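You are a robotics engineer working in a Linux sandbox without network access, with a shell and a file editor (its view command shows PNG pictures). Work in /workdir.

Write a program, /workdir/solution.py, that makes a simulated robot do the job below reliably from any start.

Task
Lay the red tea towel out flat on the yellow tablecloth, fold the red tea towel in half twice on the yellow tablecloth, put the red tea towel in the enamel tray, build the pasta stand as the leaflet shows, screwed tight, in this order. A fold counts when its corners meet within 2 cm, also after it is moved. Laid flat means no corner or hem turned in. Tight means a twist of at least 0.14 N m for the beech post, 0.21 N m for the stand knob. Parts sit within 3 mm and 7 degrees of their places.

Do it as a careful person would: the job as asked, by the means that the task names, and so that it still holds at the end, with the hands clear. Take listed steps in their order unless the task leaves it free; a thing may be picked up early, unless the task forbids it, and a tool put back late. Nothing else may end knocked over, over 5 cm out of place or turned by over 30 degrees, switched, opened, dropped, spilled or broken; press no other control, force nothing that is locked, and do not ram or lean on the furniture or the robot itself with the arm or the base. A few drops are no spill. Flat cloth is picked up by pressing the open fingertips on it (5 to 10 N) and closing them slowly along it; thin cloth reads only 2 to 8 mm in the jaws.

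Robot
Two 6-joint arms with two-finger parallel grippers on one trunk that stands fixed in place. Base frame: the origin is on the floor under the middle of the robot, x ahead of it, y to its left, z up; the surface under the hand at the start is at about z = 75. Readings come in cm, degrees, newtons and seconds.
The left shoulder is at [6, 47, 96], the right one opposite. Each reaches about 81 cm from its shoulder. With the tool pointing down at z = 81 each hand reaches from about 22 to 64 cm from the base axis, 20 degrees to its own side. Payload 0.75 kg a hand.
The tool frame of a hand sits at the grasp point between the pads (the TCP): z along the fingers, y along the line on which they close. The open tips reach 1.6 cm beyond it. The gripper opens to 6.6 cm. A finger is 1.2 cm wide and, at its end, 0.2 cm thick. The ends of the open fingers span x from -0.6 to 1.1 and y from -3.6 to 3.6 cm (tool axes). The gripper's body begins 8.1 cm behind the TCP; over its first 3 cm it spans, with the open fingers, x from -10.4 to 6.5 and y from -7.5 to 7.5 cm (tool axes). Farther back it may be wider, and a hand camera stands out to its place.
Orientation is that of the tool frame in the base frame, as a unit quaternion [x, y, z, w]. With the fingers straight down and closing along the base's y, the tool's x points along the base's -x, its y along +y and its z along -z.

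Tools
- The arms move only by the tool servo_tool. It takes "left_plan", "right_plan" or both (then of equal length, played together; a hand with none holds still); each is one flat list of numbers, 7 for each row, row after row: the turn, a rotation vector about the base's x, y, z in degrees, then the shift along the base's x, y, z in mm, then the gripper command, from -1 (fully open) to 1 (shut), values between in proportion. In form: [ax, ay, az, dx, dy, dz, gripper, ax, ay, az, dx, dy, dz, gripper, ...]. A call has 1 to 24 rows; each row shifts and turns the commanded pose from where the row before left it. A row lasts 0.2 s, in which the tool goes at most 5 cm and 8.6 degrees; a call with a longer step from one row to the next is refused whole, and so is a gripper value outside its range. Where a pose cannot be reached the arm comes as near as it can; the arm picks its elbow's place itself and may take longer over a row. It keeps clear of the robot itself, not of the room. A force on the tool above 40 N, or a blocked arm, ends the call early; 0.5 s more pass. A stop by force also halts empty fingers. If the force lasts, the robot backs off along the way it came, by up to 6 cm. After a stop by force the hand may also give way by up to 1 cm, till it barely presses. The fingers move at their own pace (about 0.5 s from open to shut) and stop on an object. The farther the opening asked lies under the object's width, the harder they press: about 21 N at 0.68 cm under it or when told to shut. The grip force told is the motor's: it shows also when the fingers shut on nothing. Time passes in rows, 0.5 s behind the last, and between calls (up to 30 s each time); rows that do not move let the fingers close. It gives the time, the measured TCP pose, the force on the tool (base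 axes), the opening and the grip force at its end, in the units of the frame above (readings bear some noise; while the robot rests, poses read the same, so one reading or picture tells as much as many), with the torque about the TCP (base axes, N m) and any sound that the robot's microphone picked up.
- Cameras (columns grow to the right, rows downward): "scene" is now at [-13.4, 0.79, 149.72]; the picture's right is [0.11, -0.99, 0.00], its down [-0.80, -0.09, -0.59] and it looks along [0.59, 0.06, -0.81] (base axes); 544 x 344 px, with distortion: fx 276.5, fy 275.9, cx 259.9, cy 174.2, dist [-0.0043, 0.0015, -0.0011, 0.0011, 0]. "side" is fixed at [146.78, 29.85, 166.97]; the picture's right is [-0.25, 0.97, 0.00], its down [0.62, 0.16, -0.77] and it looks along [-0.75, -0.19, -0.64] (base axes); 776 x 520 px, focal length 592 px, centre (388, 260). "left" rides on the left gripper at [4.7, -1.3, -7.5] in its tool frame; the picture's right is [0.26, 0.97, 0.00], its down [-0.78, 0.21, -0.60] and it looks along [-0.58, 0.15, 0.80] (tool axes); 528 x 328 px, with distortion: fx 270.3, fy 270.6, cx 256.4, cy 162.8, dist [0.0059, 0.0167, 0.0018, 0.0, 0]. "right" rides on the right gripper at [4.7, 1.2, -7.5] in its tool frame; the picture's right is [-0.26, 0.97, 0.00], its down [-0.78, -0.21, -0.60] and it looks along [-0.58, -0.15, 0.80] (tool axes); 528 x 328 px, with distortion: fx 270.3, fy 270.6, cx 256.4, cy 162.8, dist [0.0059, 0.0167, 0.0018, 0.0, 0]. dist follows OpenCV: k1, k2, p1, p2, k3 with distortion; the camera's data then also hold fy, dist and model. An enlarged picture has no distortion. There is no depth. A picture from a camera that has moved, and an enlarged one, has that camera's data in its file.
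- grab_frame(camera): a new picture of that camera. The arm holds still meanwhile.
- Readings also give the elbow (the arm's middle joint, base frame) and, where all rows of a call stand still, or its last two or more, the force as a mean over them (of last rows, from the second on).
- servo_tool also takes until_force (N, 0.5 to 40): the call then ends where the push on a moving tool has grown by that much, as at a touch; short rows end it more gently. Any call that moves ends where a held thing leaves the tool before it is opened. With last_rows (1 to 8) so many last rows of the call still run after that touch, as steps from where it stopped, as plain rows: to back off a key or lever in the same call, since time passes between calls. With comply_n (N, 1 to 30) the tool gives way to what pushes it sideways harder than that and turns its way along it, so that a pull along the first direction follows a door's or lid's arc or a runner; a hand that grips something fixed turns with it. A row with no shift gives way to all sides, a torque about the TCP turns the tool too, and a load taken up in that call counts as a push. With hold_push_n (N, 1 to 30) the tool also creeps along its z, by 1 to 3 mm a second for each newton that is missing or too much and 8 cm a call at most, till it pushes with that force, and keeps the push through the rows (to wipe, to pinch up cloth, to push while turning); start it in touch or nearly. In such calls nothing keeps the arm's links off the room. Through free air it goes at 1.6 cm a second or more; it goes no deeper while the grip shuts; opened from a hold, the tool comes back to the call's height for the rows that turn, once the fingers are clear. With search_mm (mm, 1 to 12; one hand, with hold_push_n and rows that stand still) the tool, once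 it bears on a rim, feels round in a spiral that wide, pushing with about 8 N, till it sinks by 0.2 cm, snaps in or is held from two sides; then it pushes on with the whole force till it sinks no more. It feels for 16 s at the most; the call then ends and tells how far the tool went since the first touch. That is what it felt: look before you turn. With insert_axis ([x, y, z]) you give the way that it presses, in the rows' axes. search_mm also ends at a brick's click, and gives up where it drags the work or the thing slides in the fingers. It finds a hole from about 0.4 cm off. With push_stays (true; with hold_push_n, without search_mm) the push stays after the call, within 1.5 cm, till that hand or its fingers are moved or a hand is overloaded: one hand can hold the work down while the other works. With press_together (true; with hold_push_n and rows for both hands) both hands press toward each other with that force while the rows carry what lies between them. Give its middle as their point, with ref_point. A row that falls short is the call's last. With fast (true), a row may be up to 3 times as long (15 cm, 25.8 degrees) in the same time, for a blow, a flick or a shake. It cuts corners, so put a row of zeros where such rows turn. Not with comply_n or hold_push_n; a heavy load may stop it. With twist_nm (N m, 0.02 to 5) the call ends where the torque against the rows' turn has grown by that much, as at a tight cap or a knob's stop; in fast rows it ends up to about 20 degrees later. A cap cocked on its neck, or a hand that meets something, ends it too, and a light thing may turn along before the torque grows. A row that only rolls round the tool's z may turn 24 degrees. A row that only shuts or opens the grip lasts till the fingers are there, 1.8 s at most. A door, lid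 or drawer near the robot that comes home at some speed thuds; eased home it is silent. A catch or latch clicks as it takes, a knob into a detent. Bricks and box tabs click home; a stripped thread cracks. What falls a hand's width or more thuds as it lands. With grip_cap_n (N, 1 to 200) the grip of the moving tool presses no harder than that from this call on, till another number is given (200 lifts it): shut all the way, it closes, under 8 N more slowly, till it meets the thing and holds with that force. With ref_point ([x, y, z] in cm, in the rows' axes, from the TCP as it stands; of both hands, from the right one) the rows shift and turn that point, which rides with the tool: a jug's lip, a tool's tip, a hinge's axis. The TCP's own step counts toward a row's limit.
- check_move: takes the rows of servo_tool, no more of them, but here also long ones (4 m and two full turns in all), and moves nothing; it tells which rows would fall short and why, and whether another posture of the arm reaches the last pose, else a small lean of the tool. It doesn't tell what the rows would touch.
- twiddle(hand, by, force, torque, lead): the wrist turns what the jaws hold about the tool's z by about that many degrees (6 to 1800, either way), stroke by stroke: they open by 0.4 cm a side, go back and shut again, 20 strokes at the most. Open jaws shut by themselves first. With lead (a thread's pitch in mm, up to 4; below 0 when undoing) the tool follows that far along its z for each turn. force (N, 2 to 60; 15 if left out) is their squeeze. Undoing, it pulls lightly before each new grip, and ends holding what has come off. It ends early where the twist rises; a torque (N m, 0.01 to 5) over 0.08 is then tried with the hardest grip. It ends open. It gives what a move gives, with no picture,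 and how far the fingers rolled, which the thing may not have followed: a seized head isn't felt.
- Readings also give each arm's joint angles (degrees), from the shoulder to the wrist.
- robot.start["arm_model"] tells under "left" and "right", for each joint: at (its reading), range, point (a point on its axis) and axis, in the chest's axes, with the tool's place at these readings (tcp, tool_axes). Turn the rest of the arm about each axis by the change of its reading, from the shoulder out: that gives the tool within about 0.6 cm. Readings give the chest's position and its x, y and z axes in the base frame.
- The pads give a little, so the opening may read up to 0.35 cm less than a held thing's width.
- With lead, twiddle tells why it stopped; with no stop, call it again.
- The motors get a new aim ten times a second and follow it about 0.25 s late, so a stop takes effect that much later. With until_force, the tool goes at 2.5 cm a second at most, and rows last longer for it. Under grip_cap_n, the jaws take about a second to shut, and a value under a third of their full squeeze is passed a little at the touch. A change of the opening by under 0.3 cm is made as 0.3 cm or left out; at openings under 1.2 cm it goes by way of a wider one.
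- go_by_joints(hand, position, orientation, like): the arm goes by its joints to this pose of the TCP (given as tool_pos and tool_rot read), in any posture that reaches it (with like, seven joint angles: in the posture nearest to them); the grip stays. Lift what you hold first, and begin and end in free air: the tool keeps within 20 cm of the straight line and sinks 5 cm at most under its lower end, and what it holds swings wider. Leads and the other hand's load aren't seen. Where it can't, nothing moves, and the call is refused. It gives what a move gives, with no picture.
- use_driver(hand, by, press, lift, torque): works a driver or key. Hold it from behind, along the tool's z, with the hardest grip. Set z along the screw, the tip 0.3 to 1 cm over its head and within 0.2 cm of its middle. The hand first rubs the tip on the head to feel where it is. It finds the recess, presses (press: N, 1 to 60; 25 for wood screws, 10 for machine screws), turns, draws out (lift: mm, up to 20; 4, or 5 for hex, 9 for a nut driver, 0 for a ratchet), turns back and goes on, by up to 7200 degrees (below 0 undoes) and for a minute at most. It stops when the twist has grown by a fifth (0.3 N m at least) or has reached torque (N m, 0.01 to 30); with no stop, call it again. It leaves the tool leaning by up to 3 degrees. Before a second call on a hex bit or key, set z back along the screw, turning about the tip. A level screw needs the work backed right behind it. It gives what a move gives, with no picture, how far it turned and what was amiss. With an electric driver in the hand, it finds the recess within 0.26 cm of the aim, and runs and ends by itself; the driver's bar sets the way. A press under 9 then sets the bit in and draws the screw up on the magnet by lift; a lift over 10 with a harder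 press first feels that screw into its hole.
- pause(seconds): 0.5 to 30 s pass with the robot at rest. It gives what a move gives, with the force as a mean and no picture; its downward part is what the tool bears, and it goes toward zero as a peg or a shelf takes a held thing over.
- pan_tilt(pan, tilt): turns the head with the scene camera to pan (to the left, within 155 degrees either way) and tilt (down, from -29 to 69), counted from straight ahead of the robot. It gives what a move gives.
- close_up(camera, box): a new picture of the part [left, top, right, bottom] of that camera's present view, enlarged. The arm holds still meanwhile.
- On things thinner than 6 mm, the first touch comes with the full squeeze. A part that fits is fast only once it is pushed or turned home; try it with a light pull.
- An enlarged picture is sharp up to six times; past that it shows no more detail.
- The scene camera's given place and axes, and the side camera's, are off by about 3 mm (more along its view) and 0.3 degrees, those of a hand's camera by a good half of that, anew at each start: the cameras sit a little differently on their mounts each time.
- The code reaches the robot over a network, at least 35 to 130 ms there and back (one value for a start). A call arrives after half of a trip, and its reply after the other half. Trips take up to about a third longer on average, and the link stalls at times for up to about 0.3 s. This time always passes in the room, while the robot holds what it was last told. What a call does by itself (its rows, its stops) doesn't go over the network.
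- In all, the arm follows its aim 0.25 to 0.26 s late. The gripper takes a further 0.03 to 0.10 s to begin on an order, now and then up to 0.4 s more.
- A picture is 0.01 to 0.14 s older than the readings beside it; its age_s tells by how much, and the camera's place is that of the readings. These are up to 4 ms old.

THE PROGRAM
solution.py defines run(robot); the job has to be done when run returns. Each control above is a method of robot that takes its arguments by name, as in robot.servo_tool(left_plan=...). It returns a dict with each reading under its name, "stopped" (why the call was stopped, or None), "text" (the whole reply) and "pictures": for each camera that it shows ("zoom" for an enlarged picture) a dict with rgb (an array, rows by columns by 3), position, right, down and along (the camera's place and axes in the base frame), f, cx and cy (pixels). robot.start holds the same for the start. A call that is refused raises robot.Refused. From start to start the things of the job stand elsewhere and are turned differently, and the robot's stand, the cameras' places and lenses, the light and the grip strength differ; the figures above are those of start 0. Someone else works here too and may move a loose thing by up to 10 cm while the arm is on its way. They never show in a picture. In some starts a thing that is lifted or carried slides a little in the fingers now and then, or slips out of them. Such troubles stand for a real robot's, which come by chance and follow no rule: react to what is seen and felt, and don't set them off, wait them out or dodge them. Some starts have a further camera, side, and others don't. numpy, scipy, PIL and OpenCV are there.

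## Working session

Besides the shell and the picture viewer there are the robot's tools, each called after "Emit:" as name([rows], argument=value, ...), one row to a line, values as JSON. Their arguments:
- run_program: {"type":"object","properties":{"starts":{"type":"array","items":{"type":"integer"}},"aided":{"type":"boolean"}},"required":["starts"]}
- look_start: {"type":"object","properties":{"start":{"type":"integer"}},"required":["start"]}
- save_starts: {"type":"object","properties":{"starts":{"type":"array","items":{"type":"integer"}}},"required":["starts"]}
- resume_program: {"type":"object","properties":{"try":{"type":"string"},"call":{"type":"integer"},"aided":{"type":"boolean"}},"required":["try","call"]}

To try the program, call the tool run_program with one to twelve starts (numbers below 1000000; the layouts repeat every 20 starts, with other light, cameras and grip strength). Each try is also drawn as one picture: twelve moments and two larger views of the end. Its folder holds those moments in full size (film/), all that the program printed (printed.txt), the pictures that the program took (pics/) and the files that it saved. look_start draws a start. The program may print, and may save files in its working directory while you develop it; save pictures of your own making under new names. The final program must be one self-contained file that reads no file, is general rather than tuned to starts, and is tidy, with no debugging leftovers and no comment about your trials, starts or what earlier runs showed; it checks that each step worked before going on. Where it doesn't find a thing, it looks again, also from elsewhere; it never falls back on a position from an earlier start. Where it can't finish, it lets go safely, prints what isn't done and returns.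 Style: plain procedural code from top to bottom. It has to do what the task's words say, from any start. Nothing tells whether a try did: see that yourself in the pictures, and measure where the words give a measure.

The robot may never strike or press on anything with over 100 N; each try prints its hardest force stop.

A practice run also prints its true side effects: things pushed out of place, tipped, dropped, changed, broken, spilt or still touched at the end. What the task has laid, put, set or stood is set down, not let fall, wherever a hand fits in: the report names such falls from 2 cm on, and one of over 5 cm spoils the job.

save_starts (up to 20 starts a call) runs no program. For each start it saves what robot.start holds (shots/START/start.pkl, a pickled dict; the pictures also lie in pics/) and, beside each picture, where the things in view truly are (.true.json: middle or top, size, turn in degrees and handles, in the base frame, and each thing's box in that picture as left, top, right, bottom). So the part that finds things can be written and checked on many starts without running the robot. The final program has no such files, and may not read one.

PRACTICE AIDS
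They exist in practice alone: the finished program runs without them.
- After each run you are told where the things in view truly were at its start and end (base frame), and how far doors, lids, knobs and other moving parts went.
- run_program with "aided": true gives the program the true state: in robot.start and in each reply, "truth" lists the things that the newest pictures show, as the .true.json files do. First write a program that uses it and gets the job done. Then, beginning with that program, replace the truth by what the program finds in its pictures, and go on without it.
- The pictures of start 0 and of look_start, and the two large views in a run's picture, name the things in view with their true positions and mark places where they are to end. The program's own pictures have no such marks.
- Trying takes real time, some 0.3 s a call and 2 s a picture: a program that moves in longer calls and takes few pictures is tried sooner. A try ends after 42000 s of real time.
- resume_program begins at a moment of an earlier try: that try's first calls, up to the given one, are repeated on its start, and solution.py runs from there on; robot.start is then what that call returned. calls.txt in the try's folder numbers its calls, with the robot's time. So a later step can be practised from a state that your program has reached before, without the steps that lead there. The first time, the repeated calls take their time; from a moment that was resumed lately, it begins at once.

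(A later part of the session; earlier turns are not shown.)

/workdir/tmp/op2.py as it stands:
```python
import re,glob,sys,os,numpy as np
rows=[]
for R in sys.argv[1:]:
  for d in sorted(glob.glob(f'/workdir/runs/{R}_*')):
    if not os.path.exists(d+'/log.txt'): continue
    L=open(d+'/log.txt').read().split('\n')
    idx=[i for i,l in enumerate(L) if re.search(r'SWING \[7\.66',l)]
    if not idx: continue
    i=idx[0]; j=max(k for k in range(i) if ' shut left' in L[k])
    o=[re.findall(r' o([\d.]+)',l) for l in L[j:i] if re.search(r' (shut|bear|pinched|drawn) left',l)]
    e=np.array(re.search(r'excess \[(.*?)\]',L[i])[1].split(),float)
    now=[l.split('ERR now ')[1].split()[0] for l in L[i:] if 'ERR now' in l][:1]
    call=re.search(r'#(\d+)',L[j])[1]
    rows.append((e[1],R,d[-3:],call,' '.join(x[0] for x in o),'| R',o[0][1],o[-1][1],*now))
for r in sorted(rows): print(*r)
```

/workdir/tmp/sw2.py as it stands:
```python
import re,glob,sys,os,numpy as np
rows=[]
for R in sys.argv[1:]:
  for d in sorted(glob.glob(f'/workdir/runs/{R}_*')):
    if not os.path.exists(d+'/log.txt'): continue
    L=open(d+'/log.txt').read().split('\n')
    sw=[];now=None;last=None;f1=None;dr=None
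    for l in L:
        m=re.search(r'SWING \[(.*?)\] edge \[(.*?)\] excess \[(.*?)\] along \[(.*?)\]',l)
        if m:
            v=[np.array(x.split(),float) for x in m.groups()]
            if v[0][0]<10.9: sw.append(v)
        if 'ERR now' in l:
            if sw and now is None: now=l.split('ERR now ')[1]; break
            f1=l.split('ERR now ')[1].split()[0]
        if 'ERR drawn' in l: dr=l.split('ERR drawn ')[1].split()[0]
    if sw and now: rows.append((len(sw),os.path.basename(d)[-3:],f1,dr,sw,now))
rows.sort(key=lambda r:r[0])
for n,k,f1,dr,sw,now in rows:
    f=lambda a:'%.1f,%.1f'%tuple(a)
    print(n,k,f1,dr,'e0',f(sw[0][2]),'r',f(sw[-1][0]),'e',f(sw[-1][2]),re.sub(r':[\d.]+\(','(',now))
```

Emit:
run_program(starts=[300,301,302,303,304,305,306,307,309,310,311,318], aided=true)

```text
start 300: the program ran to its end; ended at 1905 s after 1328 calls; force stops 0; side effects: none; picture: runs/163_start300/film.png
truly, at the start (base frame, cm): red tea towel middle [46.5, 27.4, 76.0], its own corners [[29.7, 34.5, 75.1], [28.4, 21.3, 75.1], [63.8, 21.8, 75.1], [61.5, 36.3, 75.1]], 51% lying open; yellow tablecloth top [58.6, 16.1, 75.0], turned -90.0 degrees; towel tray top [39.6, 48.6, 75.4], turned -75.0 degrees; marble foot middle [50.1, 3.1, 77.6], turned -90.0 degrees; walnut hub middle [34.6, 5.1, 77.0], turned -90.0 degrees; brass washer middle [49.1, -12.9, 76.9], turned -90.0 degrees; drying rod middle [36.1, -2.4, 77.1], turned -90.0 degrees; drying rod middle [36.1, -6.2, 77.1], turned -90.0 degrees; drying rod middle [36.1, -10.0, 77.1], turned -90.0 degrees; drying rod middle [36.1, -13.8, 77.1], turned -90.0 degrees; drying rod middle [36.1, -17.6, 77.1], turned -90.0 degrees; drying rod middle [36.1, -21.4, 77.1], turned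 -90.0 degrees; drying rod middle [36.1, -25.2, 77.1], turned -90.0 degrees; drying rod middle [36.1, -29.0, 77.1], turned -90.0 degrees; beech post middle [55.6, -17.8, 77.7], turned 0.0 degrees; stand knob middle [49.1, -20.9, 77.4], turned -90.0 degrees
truly, at the end (base frame, cm): red tea towel middle [35.9, 48.1, 76.5], its own corners [[44.0, 56.9, 76.1], [45.5, 42.8, 77.1], [42.7, 57.9, 75.5], [42.5, 57.9, 75.7]], 30% lying open; yellow tablecloth top [58.6, 16.1, 75.0], turned -90.0 degrees; towel tray top [40.4, 47.9, 75.4], turned -74.0 degrees; marble foot middle [41.0, 20.3, 76.7], turned 14.0 degrees; walnut hub middle [41.0, 20.4, 98.3], turned 61.0 degrees; brass washer middle [41.0, 20.4, 99.6], turned 102.0 degrees; drying rod middle [49.2, 22.8, 98.1], turned 107.0 degrees; drying rod middle [38.7, 28.6, 98.1], turned -164.0 degrees; drying rod middle [32.7, 18.0, 98.1], turned -74.0 degrees; drying rod middle [43.4, 12.1, 98.1], turned 16.0 degrees; drying rod middle [48.5, 16.3, 98.1], turned 62.0 degrees; drying rod middle [45.0, 28.0, 98.1], turned 153.0 degrees; drying rod middle [33.5, 24.4, 98.1], turned -118.0 degrees; drying rod middle [36.9, 12.8, 98.1], turned -28.0 degrees; beech post middle [41.0, 20.3, 89.1], turned -143.0 degrees; stand knob middle [41.0, 20.3, 101.3], turned -20.0 degrees
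Trying again: the towel does not lie flat.
Trying again: the towel does not lie flat.
Trying again: the hub does not go on.
Trying again: the hub does not go on.
Trying again: a rod does not go into the hub.
The folded towel is in the tray and the pasta stand is built.

start 301: the program ran to its end; ended at 1555 s after 1125 calls; force stops 0; side effects: none; picture: runs/163_start301/film.png
truly, at the start (base frame, cm): red tea towel middle [44.4, 25.1, 75.9], its own corners [[26.8, 29.2, 75.1], [27.8, 15.8, 75.1], [62.3, 22.8, 75.1], [57.6, 36.5, 75.1]], 52% lying open; yellow tablecloth top [58.6, 16.1, 75.0], turned -90.0 degrees; towel tray top [38.9, 52.2, 75.4], turned -88.0 degrees; marble foot middle [50.1, 3.1, 77.6], turned -90.0 degrees; walnut hub middle [34.6, 5.1, 77.0], turned -90.0 degrees; brass washer middle [49.1, -12.9, 76.9], turned -90.0 degrees; drying rod middle [36.1, -2.4, 77.1], turned -90.0 degrees; drying rod middle [36.1, -6.2, 77.1], turned -90.0 degrees; drying rod middle [36.1, -10.0, 77.1], turned -90.0 degrees; drying rod middle [36.1, -13.8, 77.1], turned -90.0 degrees; drying rod middle [36.1, -17.6, 77.1], turned -90.0 degrees; drying rod middle [36.1, -21.4, 77.1], turned -90.0 degrees; drying rod middle [36.1, -25.2, 77.1], turned -90.0 degrees; drying rod middle [36.1, -29.0, 77.1], turned -90.0 degrees; beech post middle [55.6, -17.8, 77.7], turned 0.0 degrees; stand knob middle [49.1, -20.9, 77.4], turned -90.0 degrees
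truly, at the end (base frame, cm): red tea towel middle [38.7, 53.6, 75.9], its own corners [[48.2, 57.7, 77.6], [46.2, 61.3, 75.5], [47.4, 59.5, 76.7], [46.8, 60.5, 77.2]], 28% lying open; yellow tablecloth top [58.6, 16.1, 75.0], turned -90.0 degrees; towel tray top [40.2, 51.6, 75.4], turned -87.0 degrees; marble foot middle [41.0, 20.4, 76.7], turned 133.0 degrees; walnut hub middle [41.0, 20.3, 98.3], turned -70.0 degrees; brass washer middle [41.0, 20.3, 99.6], turned -44.0 degrees; drying rod middle [49.0, 23.3, 98.1], turned 111.0 degrees; drying rod middle [38.1, 28.4, 98.1], turned -159.0 degrees; drying rod middle [33.0, 17.4, 98.1], turned -70.0 degrees; drying rod middle [44.0, 12.3, 98.1], turned 21.0 degrees; drying rod middle [48.8, 16.7, 98.1], turned 65.0 degrees; drying rod middle [44.6, 28.1, 98.1], turned 156.0 degrees; drying rod middle [33.3, 24.0, 98.1], turned -115.0 degrees; drying rod middle [37.4, 12.6, 98.1], turned -25.0 degrees; beech post middle [41.0, 20.4, 89.1], turned -17.0 degrees; stand knob middle [41.0, 20.4, 101.3], turned -171.0 degrees
Trying again: the stand is not where it was.
Trying again: the stand is not where it was.
Trying again: the stand is not where it was.
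Trying again: the stand is not where it was.
Trying again: the stand is not where it was.
Trying again: the stand is not where it was.
Trying again: the stand is not where it was.
The folded towel is in the tray and the pasta stand is built.

start 302: the program ran to its end; ended at 1696 s after 1182 calls; force stops 0; side effects: none; picture: runs/163_start302/film.png
truly, at the start (base frame, cm): red tea towel middle [39.4, 23.3, 76.2], its own corners [[22.1, 29.7, 75.1], [22.0, 16.5, 75.1], [56.8, 18.7, 75.1], [54.0, 33.0, 75.1]], 48% lying open; yellow tablecloth top [58.6, 16.1, 75.0], turned -90.0 degrees; towel tray top [41.1, 51.1, 75.4], turned -90.0 degrees; marble foot middle [50.1, 3.1, 77.6], turned -90.0 degrees; walnut hub middle [34.6, 5.1, 77.0], turned -90.0 degrees; brass washer middle [49.1, -12.9, 76.9], turned -90.0 degrees; drying rod middle [36.1, -2.4, 77.1], turned -90.0 degrees; drying rod middle [36.1, -6.2, 77.1], turned -90.0 degrees; drying rod middle [36.1, -10.0, 77.1], turned -90.0 degrees; drying rod middle [36.1, -13.8, 77.1], turned -90.0 degrees; drying rod middle [36.1, -17.6, 77.1], turned -90.0 degrees; drying rod middle [36.1, -21.4, 77.1], turned -90.0 degrees; drying rod middle [36.1, -25.2, 77.1], turned -90.0 degrees; drying rod middle [36.1, -29.0, 77.1], turned -90.0 degrees; beech post middle [55.6, -17.8, 77.7], turned 0.0 degrees; stand knob middle [49.1, -20.9, 77.4], turned -90.0 degrees
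truly, at the end (base frame, cm): red tea towel middle [38.7, 53.1, 75.8], its own corners [[47.8, 59.0, 76.4], [48.0, 59.5, 76.4], [47.6, 59.4, 76.3], [46.8, 60.2, 76.6]], 27% lying open; yellow tablecloth top [58.6, 16.1, 75.0], turned -90.0 degrees; towel tray top [40.4, 50.9, 75.4], turned -90.0 degrees; marble foot middle [41.7, 20.5, 76.7], turned -6.0 degrees; walnut hub middle [41.7, 20.5, 98.3], turned 27.0 degrees; brass washer middle [41.7, 20.6, 99.6], turned 67.0 degrees; drying rod middle [49.5, 24.2, 98.1], turned 115.0 degrees; drying rod middle [38.1, 28.3, 98.1], turned -155.0 degrees; drying rod middle [34.0, 16.8, 98.1], turned -64.0 degrees; drying rod middle [45.4, 12.8, 98.1], turned 26.0 degrees; drying rod middle [38.9, 12.5, 98.1], turned -22.0 degrees; drying rod middle [49.8, 17.7, 98.1], turned 70.0 degrees; drying rod middle [44.6, 28.6, 98.1], turned 160.0 degrees; drying rod middle [33.6, 23.3, 98.1], turned -109.0 degrees; beech post middle [41.7, 20.5, 89.1], turned -159.0 degrees; stand knob middle [41.7, 20.5, 101.3], turned -63.0 degrees
Trying again: an arm was stopped on its way.
Trying again: a rod does not go into the hub.
Trying again: a rod does not go into the hub.
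Trying again: a rod does not go into the hub.
Trying again: a rod does not go into the hub.
The folded towel is in the tray and the pasta stand is built.

start 303: the program ran to its end; ended at 1857 s after 1340 calls; force stops 0; side effects: none; picture: runs/163_start303/film.png
truly, at the start (base frame, cm): red tea towel middle [46.3, 26.5, 75.9], its own corners [[29.9, 33.9, 75.1], [28.1, 20.8, 75.1], [63.4, 20.1, 75.1], [61.7, 34.9, 75.1]], 51% lying open; yellow tablecloth top [58.6, 16.1, 75.0], turned -90.0 degrees; towel tray top [41.3, 52.3, 75.4], turned -93.0 degrees; marble foot middle [50.1, 3.1, 77.6], turned -90.0 degrees; walnut hub middle [34.6, 5.1, 77.0], turned -90.0 degrees; brass washer middle [49.1, -12.9, 76.9], turned -90.0 degrees; drying rod middle [36.1, -2.4, 77.1], turned -90.0 degrees; drying rod middle [36.1, -6.2, 77.1], turned -90.0 degrees; drying rod middle [36.1, -10.0, 77.1], turned -90.0 degrees; drying rod middle [36.1, -13.8, 77.1], turned -90.0 degrees; drying rod middle [36.1, -17.6, 77.1], turned -90.0 degrees; drying rod middle [36.1, -21.4, 77.1], turned -90.0 degrees; drying rod middle [36.1, -25.2, 77.1], turned -90.0 degrees; drying rod middle [36.1, -29.0, 77.1], turned -90.0 degrees; beech post middle [55.6, -17.8, 77.7], turned 0.0 degrees; stand knob middle [49.1, -20.9, 77.4], turned -90.0 degrees
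truly, at the end (base frame, cm): red tea towel middle [40.5, 53.3, 75.8], its own corners [[50.1, 58.1, 76.0], [50.5, 60.1, 75.5], [49.9, 59.5, 76.0], [48.3, 60.2, 75.9]], 28% lying open; yellow tablecloth top [58.6, 16.1, 75.0], turned -90.0 degrees; towel tray top [41.5, 52.0, 75.4], turned -94.0 degrees; marble foot middle [42.8, 19.8, 76.7], turned -14.0 degrees; walnut hub middle [42.8, 19.8, 98.3], turned 67.0 degrees; brass washer middle [42.7, 19.8, 99.6], turned 107.0 degrees; drying rod middle [50.7, 23.0, 98.1], turned 112.0 degrees; drying rod middle [39.4, 11.9, 98.1], turned -23.0 degrees; drying rod middle [34.9, 23.3, 98.1], turned -114.0 degrees; drying rod middle [39.7, 27.8, 98.1], turned -159.0 degrees; drying rod middle [46.1, 27.7, 98.1], turned -23.0 degrees; drying rod middle [34.8, 16.7, 98.1], turned -69.0 degrees; drying rod middle [45.9, 11.8, 98.1], turned 21.0 degrees; drying rod middle [50.6, 16.3, 98.1], turned 66.0 degrees; beech post middle [42.8, 19.8, 89.1], turned -157.0 degrees; stand knob middle [42.8, 19.8, 101.3], turned -18.0 degrees
Trying again: the towel does not lie flat.
Trying again: the towel does not lie flat.
Trying again: the towel does not lie flat.
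Trying again: a rod has slipped in the fingers.
Trying again: a rod lies out of reach.
Trying again: a rod lies out of reach.
Trying again: a rod lies out of reach.
The folded towel is in the tray and the pasta stand is built.

start 304: the program ran to its end; ended at 1530 s after 1114 calls; force stops 0; side effects: none; picture: runs/163_start304/film.png
truly, at the start (base frame, cm): red tea towel middle [41.8, 24.1, 75.9], its own corners [[25.4, 31.3, 75.1], [23.8, 18.0, 75.1], [59.0, 18.5, 75.1], [56.8, 32.9, 75.1]], 52% lying open; yellow tablecloth top [58.6, 16.1, 75.0], turned -90.0 degrees; towel tray top [40.9, 46.1, 75.4], turned -87.0 degrees; marble foot middle [50.1, 3.1, 77.6], turned -90.0 degrees; walnut hub middle [34.6, 5.1, 77.0], turned -90.0 degrees; brass washer middle [49.1, -12.9, 76.9], turned -90.0 degrees; drying rod middle [36.1, -2.4, 77.1], turned -90.0 degrees; drying rod middle [36.1, -6.2, 77.1], turned -90.0 degrees; drying rod middle [36.1, -10.0, 77.1], turned -90.0 degrees; drying rod middle [36.1, -13.8, 77.1], turned -90.0 degrees; drying rod middle [36.1, -17.6, 77.1], turned -90.0 degrees; drying rod middle [36.1, -21.4, 77.1], turned -90.0 degrees; drying rod middle [36.1, -25.2, 77.1], turned -90.0 degrees; drying rod middle [36.1, -29.0, 77.1], turned -90.0 degrees; beech post middle [55.6, -17.8, 77.7], turned 0.0 degrees; stand knob middle [49.1, -20.9, 77.4], turned -90.0 degrees
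truly, at the end (base frame, cm): red tea towel middle [38.2, 47.2, 75.8], its own corners [[47.5, 53.1, 76.0], [47.7, 53.7, 75.8], [47.3, 54.0, 75.8], [46.1, 54.6, 76.0]], 28% lying open; yellow tablecloth top [58.6, 16.1, 75.0], turned -90.0 degrees; towel tray top [40.6, 45.6, 75.4], turned -87.0 degrees; marble foot middle [41.8, 19.9, 76.7], turned 39.0 degrees; walnut hub middle [41.8, 19.9, 98.3], turned 61.0 degrees; brass washer middle [41.8, 19.9, 99.6], turned 101.0 degrees; drying rod middle [50.1, 22.2, 98.1], turned 105.0 degrees; drying rod middle [39.4, 28.2, 98.1], turned -164.0 degrees; drying rod middle [33.6, 17.4, 98.1], turned -72.0 degrees; drying rod middle [44.1, 11.7, 98.1], turned 15.0 degrees; drying rod middle [49.2, 15.7, 98.1], turned 60.0 degrees; drying rod middle [46.0, 27.4, 98.1], turned 151.0 degrees; drying rod middle [34.4, 24.2, 98.1], turned -120.0 degrees; drying rod middle [37.6, 12.5, 98.1], turned -29.0 degrees; beech post middle [41.8, 19.9, 89.1], turned -111.0 degrees; stand knob middle [41.8, 19.9, 101.3], turned -35.0 degrees
Trying again: the towel does not lie flat.
Trying again: a rod does not go into the hub.
The folded towel is in the tray and the pasta stand is built.

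start 305: the program ran to its end; ended at 1494 s after 1051 calls; force stops 0; side effects: none; picture: runs/163_start305/film.png
truly, at the start (base frame, cm): red tea towel middle [47.1, 25.1, 76.2], its own corners [[30.8, 33.2, 75.1], [29.1, 20.2, 75.1], [63.6, 18.9, 75.1], [62.8, 33.0, 75.1]], 48% lying open; yellow tablecloth top [58.6, 16.1, 75.0], turned -90.0 degrees; towel tray top [40.6, 48.4, 75.4], turned -86.0 degrees; marble foot middle [50.1, 3.1, 77.6], turned -90.0 degrees; walnut hub middle [34.6, 5.1, 77.0], turned -90.0 degrees; brass washer middle [49.1, -12.9, 76.9], turned -90.0 degrees; drying rod middle [36.1, -2.4, 77.1], turned -90.0 degrees; drying rod middle [36.1, -6.2, 77.1], turned -90.0 degrees; drying rod middle [36.1, -10.0, 77.1], turned -90.0 degrees; drying rod middle [36.1, -13.8, 77.1], turned -90.0 degrees; drying rod middle [36.1, -17.6, 77.1], turned -90.0 degrees; drying rod middle [36.1, -21.4, 77.1], turned -90.0 degrees; drying rod middle [36.1, -25.2, 77.1], turned -90.0 degrees; drying rod middle [36.1, -29.0, 77.1], turned -90.0 degrees; beech post middle [55.6, -17.8, 77.7], turned 0.0 degrees; stand knob middle [49.1, -20.9, 77.4], turned -90.0 degrees
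truly, at the end (base frame, cm): red tea towel middle [39.3, 50.3, 75.9], its own corners [[47.9, 57.4, 76.0], [48.6, 57.0, 75.5], [48.4, 56.7, 75.7], [46.8, 58.4, 76.0]], 28% lying open; yellow tablecloth top [58.6, 16.1, 75.0], turned -90.0 degrees; towel tray top [40.2, 48.7, 75.4], turned -86.0 degrees; marble foot middle [41.7, 20.5, 76.7], turned 91.0 degrees; walnut hub middle [41.7, 20.5, 98.3], turned 65.0 degrees; brass washer middle [41.8, 20.5, 99.6], turned 104.0 degrees; drying rod middle [49.8, 23.4, 98.1], turned 110.0 degrees; drying rod middle [38.9, 28.6, 98.1], turned -161.0 degrees; drying rod middle [33.6, 17.7, 98.1], turned -71.0 degrees; drying rod middle [44.7, 12.4, 98.1], turned 20.0 degrees; drying rod middle [49.4, 16.8, 98.1], turned 65.0 degrees; drying rod middle [45.4, 28.2, 98.1], turned 155.0 degrees; drying rod middle [34.0, 24.2, 98.1], turned -116.0 degrees; drying rod middle [38.0, 12.8, 98.1], turned -25.0 degrees; beech post middle [41.7, 20.5, 89.1], turned -58.0 degrees; stand knob middle [41.7, 20.5, 101.4], turned -24.0 degrees
The folded towel is in the tray and the pasta stand is built.

start 306: the program ran to its end; ended at 1810 s after 1283 calls; force stops 0; side effects: none; picture: runs/163_start306/film.png
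truly, at the start (base frame, cm): red tea towel middle [46.7, 21.2, 75.9], its own corners [[29.3, 26.4, 75.1], [29.5, 12.9, 75.1], [64.4, 17.7, 75.1], [60.4, 31.8, 75.1]], 51% lying open; yellow tablecloth top [58.6, 11.1, 75.0], turned -90.0 degrees; towel tray top [41.5, 43.1, 75.4], turned -89.0 degrees; marble foot middle [50.1, -1.9, 77.6], turned -90.0 degrees; walnut hub middle [34.6, 0.1, 77.0], turned -90.0 degrees; brass washer middle [49.1, -17.9, 76.9], turned -90.0 degrees; drying rod middle [36.1, -7.4, 77.1], turned -90.0 degrees; drying rod middle [36.1, -11.2, 77.1], turned -90.0 degrees; drying rod middle [36.1, -15.0, 77.1], turned -90.0 degrees; drying rod middle [36.1, -18.8, 77.1], turned -90.0 degrees; drying rod middle [36.1, -22.6, 77.1], turned -90.0 degrees; drying rod middle [36.1, -26.4, 77.1], turned -90.0 degrees; drying rod middle [36.1, -30.2, 77.1], turned -90.0 degrees; drying rod middle [36.1, -34.0, 77.1], turned -90.0 degrees; beech post middle [55.6, -22.8, 77.7], turned 0.0 degrees; stand knob middle [49.1, -25.9, 77.4], turned -90.0 degrees
truly, at the end (base frame, cm): red tea towel middle [41.0, 44.4, 75.8], its own corners [[50.0, 50.2, 76.5], [50.0, 51.4, 75.5], [49.6, 51.4, 75.9], [48.9, 51.5, 76.0]], 26% lying open; yellow tablecloth top [58.6, 11.1, 75.0], turned -90.0 degrees; towel tray top [41.0, 43.3, 75.4], turned -89.0 degrees; marble foot middle [41.0, 20.4, 76.7], turned 131.0 degrees; walnut hub middle [41.0, 20.4, 98.3], turned 16.0 degrees; brass washer middle [41.0, 20.4, 99.6], turned 59.0 degrees; drying rod middle [49.3, 22.6, 98.1], turned 105.0 degrees; drying rod middle [38.7, 28.6, 98.1], turned -164.0 degrees; drying rod middle [32.8, 17.8, 98.1], turned -72.0 degrees; drying rod middle [43.5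, 12.2, 98.1], turned 17.0 degrees; drying rod middle [48.5, 16.3, 98.1], turned 62.0 degrees; drying rod middle [45.2, 27.8, 98.1], turned 151.0 degrees; drying rod middle [33.5, 24.6, 98.1], turned -119.0 degrees; drying rod middle [36.9, 12.9, 98.1], turned -29.0 degrees; beech post middle [41.0, 20.4, 89.1], turned -23.0 degrees; stand knob middle [41.0, 20.4, 101.3], turned -66.0 degrees
Trying again: the towel does not lie flat.
Trying again: the towel does not lie flat.
Trying again: the post does not go on.
Trying again: a rod does not go into the hub.
The folded towel is in the tray and the pasta stand is built.

start 307: the program ran to its end; ended at 1050 s after 685 calls; force stops 0; side effects: none; picture: runs/163_start307/film.png
truly, at the start (base frame, cm): red tea towel middle [41.6, 25.1, 76.1], its own corners [[24.3, 31.3, 75.1], [24.4, 18.0, 75.1], [59.0, 21.0, 75.1], [56.0, 35.0, 75.1]], 49% lying open; yellow tablecloth top [58.6, 16.1, 75.0], turned -90.0 degrees; towel tray top [40.8, 50.9, 75.4], turned -93.0 degrees; marble foot middle [50.1, 3.1, 77.6], turned -90.0 degrees; walnut hub middle [34.6, 5.1, 77.0], turned -90.0 degrees; brass washer middle [49.1, -12.9, 76.9], turned -90.0 degrees; drying rod middle [36.1, -2.4, 77.1], turned -90.0 degrees; drying rod middle [36.1, -6.2, 77.1], turned -90.0 degrees; drying rod middle [36.1, -10.0, 77.1], turned -90.0 degrees; drying rod middle [36.1, -13.8, 77.1], turned -90.0 degrees; drying rod middle [36.1, -17.6, 77.1], turned -90.0 degrees; drying rod middle [36.1, -21.4, 77.1], turned -90.0 degrees; drying rod middle [36.1, -25.2, 77.1], turned -90.0 degrees; drying rod middle [36.1, -29.0, 77.1], turned -90.0 degrees; beech post middle [55.6, -17.8, 77.7], turned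 0.0 degrees; stand knob middle [49.1, -20.9, 77.4], turned -90.0 degrees
truly, at the end (base frame, cm): red tea towel middle [39.8, 53.0, 75.8], its own corners [[49.6, 58.6, 76.4], [48.9, 59.5, 75.5], [48.7, 59.4, 75.7], [48.1, 59.7, 76.1]], 25% lying open; yellow tablecloth top [58.6, 16.1, 75.0], turned -90.0 degrees; towel tray top [40.2, 51.1, 75.4], turned -93.0 degrees; marble foot middle [40.8, 20.6, 76.7], turned -119.0 degrees; walnut hub middle [40.8, 20.6, 98.3], turned -51.0 degrees; brass washer middle [40.8, 20.7, 99.6], turned -5.0 degrees; drying rod middle [36.0, -2.4, 77.1], turned -89.0 degrees; drying rod middle [36.0, -6.2, 77.1], turned -89.0 degrees; drying rod middle [36.0, -10.0, 77.1], turned -89.0 degrees; drying rod middle [36.1, -13.8, 77.1], turned -89.0 degrees; drying rod middle [36.1, -17.6, 77.1], turned -89.0 degrees; drying rod middle [36.2, -21.4, 77.1], turned -89.0 degrees; drying rod middle [36.2, -25.2, 77.1], turned -89.0 degrees; drying rod middle [36.3, -29.0, 77.1], turned -89.0 degrees; beech post middle [40.8, 20.6, 89.1], turned 82.0 degrees; stand knob middle [49.2, -20.8, 77.4], turned -89.0 degrees
Trying again: the tray did not come along.
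Trying again: the towel does not lie flat.
Trying again: the foot has slipped.
Trying again: the washer is not seen at the stand.
Trying again: the washer is not seen at the stand.
Trying again: the washer is not seen at the stand.
Trying again: the washer is not seen at the stand.
Trying again: the washer is not seen at the stand.
Gave up building the pasta stand, because the washer is not seen at the stand.
Not done: building the pasta stand.

start 309: the program ran to its end; ended at 1572 s after 1072 calls; force stops 0; side effects: none; picture: runs/163_start309/film.png
truly, at the start (base frame, cm): red tea towel middle [40.1, 26.7, 76.1], its own corners [[22.6, 31.7, 75.1], [23.0, 18.9, 75.1], [57.8, 23.0, 75.1], [54.2, 37.1, 75.1]], 49% lying open; yellow tablecloth top [58.6, 16.1, 75.0], turned -90.0 degrees; towel tray top [38.7, 49.9, 75.4], turned -98.0 degrees; marble foot middle [50.1, 3.1, 77.6], turned -90.0 degrees; walnut hub middle [34.6, 5.1, 77.0], turned -90.0 degrees; brass washer middle [49.1, -12.9, 76.9], turned -90.0 degrees; drying rod middle [36.1, -2.4, 77.1], turned -90.0 degrees; drying rod middle [36.1, -6.2, 77.1], turned -90.0 degrees; drying rod middle [36.1, -10.0, 77.1], turned -90.0 degrees; drying rod middle [36.1, -13.8, 77.1], turned -90.0 degrees; drying rod middle [36.1, -17.6, 77.1], turned -90.0 degrees; drying rod middle [36.1, -21.4, 77.1], turned -90.0 degrees; drying rod middle [36.1, -25.2, 77.1], turned -90.0 degrees; drying rod middle [36.1, -29.0, 77.1], turned -90.0 degrees; beech post middle [55.6, -17.8, 77.7], turned 0.0 degrees; stand knob middle [49.1, -20.9, 77.4], turned -90.0 degrees
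truly, at the end (base frame, cm): red tea towel middle [37.0, 51.3, 75.9], its own corners [[46.7, 56.2, 76.3], [47.5, 57.3, 75.5], [47.2, 56.7, 75.7], [45.3, 57.7, 75.9]], 28% lying open; yellow tablecloth top [58.6, 16.1, 75.0], turned -90.0 degrees; towel tray top [38.5, 49.1, 75.4], turned -98.0 degrees; marble foot middle [41.5, 19.9, 76.7], turned 18.0 degrees; walnut hub middle [41.6, 19.9, 98.3], turned 18.0 degrees; brass washer middle [41.5, 19.9, 99.6], turned 60.0 degrees; drying rod middle [49.8, 22.4, 98.1], turned 107.0 degrees; drying rod middle [38.9, 28.0, 98.1], turned -161.0 degrees; drying rod middle [33.4, 17.3, 98.1], turned -72.0 degrees; drying rod middle [44.3, 11.8, 98.1], turned 20.0 degrees; drying rod middle [49.2, 16.0, 98.1], turned 63.0 degrees; drying rod middle [45.5, 27.5, 98.1], turned 153.0 degrees; drying rod middle [33.9, 23.8, 98.1], turned -117.0 degrees; drying rod middle [37.6, 12.3, 98.1], turned -27.0 degrees; beech post middle [41.5, 19.9, 89.1], turned -162.0 degrees; stand knob middle [41.5, 19.9, 101.3], turned -60.0 degrees
Trying again: the right arm does not reach [32.0, 18.0, 77.0].
Trying again: the foot has slipped.
The folded towel is in the tray and the pasta stand is built.

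start 310: the program ran to its end; ended at 1596 s after 1085 calls; force stops 0; side effects: none; picture: runs/163_start310/film.png
truly, at the start (base frame, cm): red tea towel middle [44.8, 18.8, 75.9], its own corners [[28.4, 26.0, 75.1], [26.4, 12.9, 75.1], [62.0, 13.3, 75.1], [59.8, 27.6, 75.1]], 52% lying open; yellow tablecloth top [58.6, 11.1, 75.0], turned -90.0 degrees; towel tray top [41.8, 47.4, 75.4], turned -86.0 degrees; marble foot middle [50.1, -1.9, 77.6], turned -90.0 degrees; walnut hub middle [34.6, 0.1, 77.0], turned -90.0 degrees; brass washer middle [49.1, -17.9, 76.9], turned -90.0 degrees; drying rod middle [36.1, -7.4, 77.1], turned -90.0 degrees; drying rod middle [36.1, -11.2, 77.1], turned -90.0 degrees; drying rod middle [36.1, -15.0, 77.1], turned -90.0 degrees; drying rod middle [36.1, -18.8, 77.1], turned -90.0 degrees; drying rod middle [36.1, -22.6, 77.1], turned -90.0 degrees; drying rod middle [36.1, -26.4, 77.1], turned -90.0 degrees; drying rod middle [36.1, -30.2, 77.1], turned -90.0 degrees; drying rod middle [36.1, -34.0, 77.1], turned -90.0 degrees; beech post middle [55.6, -22.8, 77.7], turned 0.0 degrees; stand knob middle [49.1, -25.9, 77.4], turned -90.0 degrees
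truly, at the end (base frame, cm): red tea towel middle [40.3, 48.7, 75.9], its own corners [[49.8, 55.6, 76.5], [49.5, 54.2, 75.5], [49.4, 54.0, 75.7], [48.8, 55.8, 76.1]], 27% lying open; yellow tablecloth top [58.6, 11.1, 75.0], turned -90.0 degrees; towel tray top [41.6, 47.3, 75.4], turned -86.0 degrees; marble foot middle [40.3, 20.2, 76.7], turned -17.0 degrees; walnut hub middle [40.3, 20.2, 98.3], turned 16.0 degrees; brass washer middle [40.4, 20.1, 99.6], turned 53.0 degrees; drying rod middle [48.5, 22.7, 98.1], turned 108.0 degrees; drying rod middle [37.8, 28.4, 98.1], turned -162.0 degrees; drying rod middle [32.1, 17.7, 98.1], turned -73.0 degrees; drying rod middle [42.5, 11.9, 98.1], turned 15.0 degrees; drying rod middle [47.8, 15.9, 98.1], turned 60.0 degrees; drying rod middle [44.4, 27.8, 98.1], turned 153.0 degrees; drying rod middle [32.9, 24.4, 98.1], turned -120.0 degrees; drying rod middle [36.1, 12.7, 98.1], turned -29.0 degrees; beech post middle [40.3, 20.2, 89.1], turned -156.0 degrees; stand knob middle [40.3, 20.2, 101.3], turned -64.0 degrees
Trying again: the towel does not lie flat.
The folded towel is in the tray and the pasta stand is built.

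start 311: the program ran to its end; ended at 1687 s after 1160 calls; force stops 0; side effects: none; picture: runs/163_start311/film.png
truly, at the start (base frame, cm): red tea towel middle [43.0, 24.6, 76.1], its own corners [[25.3, 29.0, 75.1], [26.4, 16.0, 75.1], [60.8, 22.0, 75.1], [56.5, 35.7, 75.1]], 48% lying open; yellow tablecloth top [58.6, 16.1, 75.0], turned -90.0 degrees; towel tray top [41.4, 50.8, 75.4], turned -88.0 degrees; marble foot middle [50.1, 3.1, 77.6], turned -90.0 degrees; walnut hub middle [32.1, 5.6, 77.0], turned 169.0 degrees; brass washer middle [49.1, -12.9, 76.9], turned -90.0 degrees; drying rod middle [36.1, -2.4, 77.1], turned -90.0 degrees; drying rod middle [36.1, -6.2, 77.1], turned -90.0 degrees; drying rod middle [36.1, -10.0, 77.1], turned -90.0 degrees; drying rod middle [36.1, -13.8, 77.1], turned -90.0 degrees; drying rod middle [36.1, -17.7, 77.1], turned -90.0 degrees; drying rod middle [36.1, -21.4, 77.1], turned -90.0 degrees; drying rod middle [36.1, -25.2, 77.1], turned -90.0 degrees; drying rod middle [36.1, -29.1, 77.1], turned -90.0 degrees; beech post middle [55.6, -17.8, 77.7], turned 0.0 degrees; stand knob middle [49.1, -20.9, 77.4], turned -90.0 degrees
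truly, at the end (base frame, cm): red tea towel middle [40.0, 53.0, 75.8], its own corners [[48.8, 59.5, 76.3], [48.9, 60.3, 75.5], [48.4, 60.1, 76.0], [47.9, 60.1, 76.4]], 27% lying open; yellow tablecloth top [58.6, 16.1, 75.0], turned -90.0 degrees; towel tray top [41.3, 50.8, 75.4], turned -88.0 degrees; marble foot middle [42.0, 20.2, 76.7], turned -68.0 degrees; walnut hub middle [42.0, 20.2, 98.3], turned -73.0 degrees; brass washer middle [42.1, 20.2, 99.6], turned 53.0 degrees; drying rod middle [50.3, 22.6, 98.1], turned 106.0 degrees; drying rod middle [39.7, 28.4, 98.1], turned -164.0 degrees; drying rod middle [33.8, 17.7, 98.1], turned -73.0 degrees; drying rod middle [44.5, 12.0, 98.1], turned 17.0 degrees; drying rod middle [49.6, 16.1, 98.1], turned 61.0 degrees; drying rod middle [46.0, 27.8, 98.1], turned 153.0 degrees; drying rod middle [34.5, 24.2, 98.1], turned -118.0 degrees; drying rod middle [38.0, 12.7, 98.1], turned -28.0 degrees; beech post middle [42.0, 20.2, 89.1], turned 163.0 degrees; stand knob middle [42.0, 20.2, 101.4], turned -66.0 degrees
Trying again: the tray did not come along.
Trying again: the towel does not lie flat.
The folded towel is in the tray and the pasta stand is built.

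start 318: the program ran to its end; ended at 2069 s after 1551 calls; force stops 0; side effects: none; picture: runs/163_start318/film.png
truly, at the start (base frame, cm): red tea towel middle [46.9, 29.4, 75.9], its own corners [[29.9, 34.6, 75.1], [29.6, 21.4, 75.1], [64.5, 25.8, 75.1], [61.0, 39.7, 75.1]], 52% lying open; yellow tablecloth top [58.6, 21.1, 75.0], turned -90.0 degrees; towel tray top [41.8, 56.5, 75.4], turned -95.0 degrees; marble foot middle [50.1, 8.1, 77.6], turned -90.0 degrees; walnut hub middle [34.6, 10.1, 77.0], turned -90.0 degrees; brass washer middle [49.1, -7.9, 76.9], turned -90.0 degrees; drying rod middle [36.1, 2.6, 77.1], turned -90.0 degrees; drying rod middle [36.1, -1.2, 77.1], turned -90.0 degrees; drying rod middle [36.1, -5.0, 77.1], turned -90.0 degrees; drying rod middle [36.1, -8.8, 77.1], turned -90.0 degrees; drying rod middle [36.1, -12.6, 77.1], turned -90.0 degrees; drying rod middle [36.1, -16.4, 77.1], turned -90.0 degrees; drying rod middle [36.1, -20.2, 77.1], turned -90.0 degrees; drying rod middle [36.1, -24.0, 77.1], turned -90.0 degrees; beech post middle [55.6, -12.8, 77.7], turned 0.0 degrees; stand knob middle [49.1, -15.9, 77.4], turned -90.0 degrees
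truly, at the end (base frame, cm): red tea towel middle [40.6, 59.0, 75.9], its own corners [[50.6, 64.1, 76.3], [49.9, 64.8, 76.8], [50.1, 63.3, 75.9], [48.1, 64.8, 79.1]], 27% lying open; yellow tablecloth top [58.6, 21.1, 75.0], turned -90.0 degrees; towel tray top [41.2, 56.0, 75.4], turned -94.0 degrees; marble foot middle [40.2, 23.5, 76.7], turned 26.0 degrees; walnut hub middle [40.2, 23.5, 98.3], turned 63.0 degrees; brass washer middle [40.2, 23.5, 99.6], turned 103.0 degrees; drying rod middle [32.7, 27.6, 98.1], turned -118.0 degrees; drying rod middle [36.2, 16.0, 98.1], turned -28.0 degrees; drying rod middle [37.7, 31.8, 98.1], turned -163.0 degrees; drying rod middle [47.8, 19.6, 98.1], turned 63.0 degrees; drying rod middle [32.0, 21.0, 98.1], turned -72.0 degrees; drying rod middle [42.8, 15.4, 98.1], turned 18.0 degrees; drying rod middle [44.2, 31.1, 98.1], turned 152.0 degrees; drying rod middle [48.4, 26.1, 98.1], turned 108.0 degrees; beech post middle [40.2, 23.5, 89.1], turned -121.0 degrees; stand knob middle [40.2, 23.5, 101.3], turned -32.0 degrees
Trying again: the towel does not lie flat.
Trying again: the towel does not lie flat.
Trying again: the foot rests on the board's edge.
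Trying again: the hub is not where it was.
Trying again: the washer is not where it was.
Trying again: the fingers miss the washer.
Trying again: the knob is not where it was.
Trying again: the rod is not where it was.
Trying again: the rod is not where it was.
Trying again: the rod is not where it was.
Trying again: the rod is not where it was.
Trying again: the rod is not where it was.
Trying again: the rod is not where it was.
Trying again: the fingers miss the rod.
Trying again: an arm was stopped on its way.
Trying again: the fingers miss the rod.
Trying again: an arm was stopped on its way.
Trying again: the fingers miss the rod.
Trying again: a rod does not go into the hub.
The folded towel is in the tray and the pasta stand is built.
```

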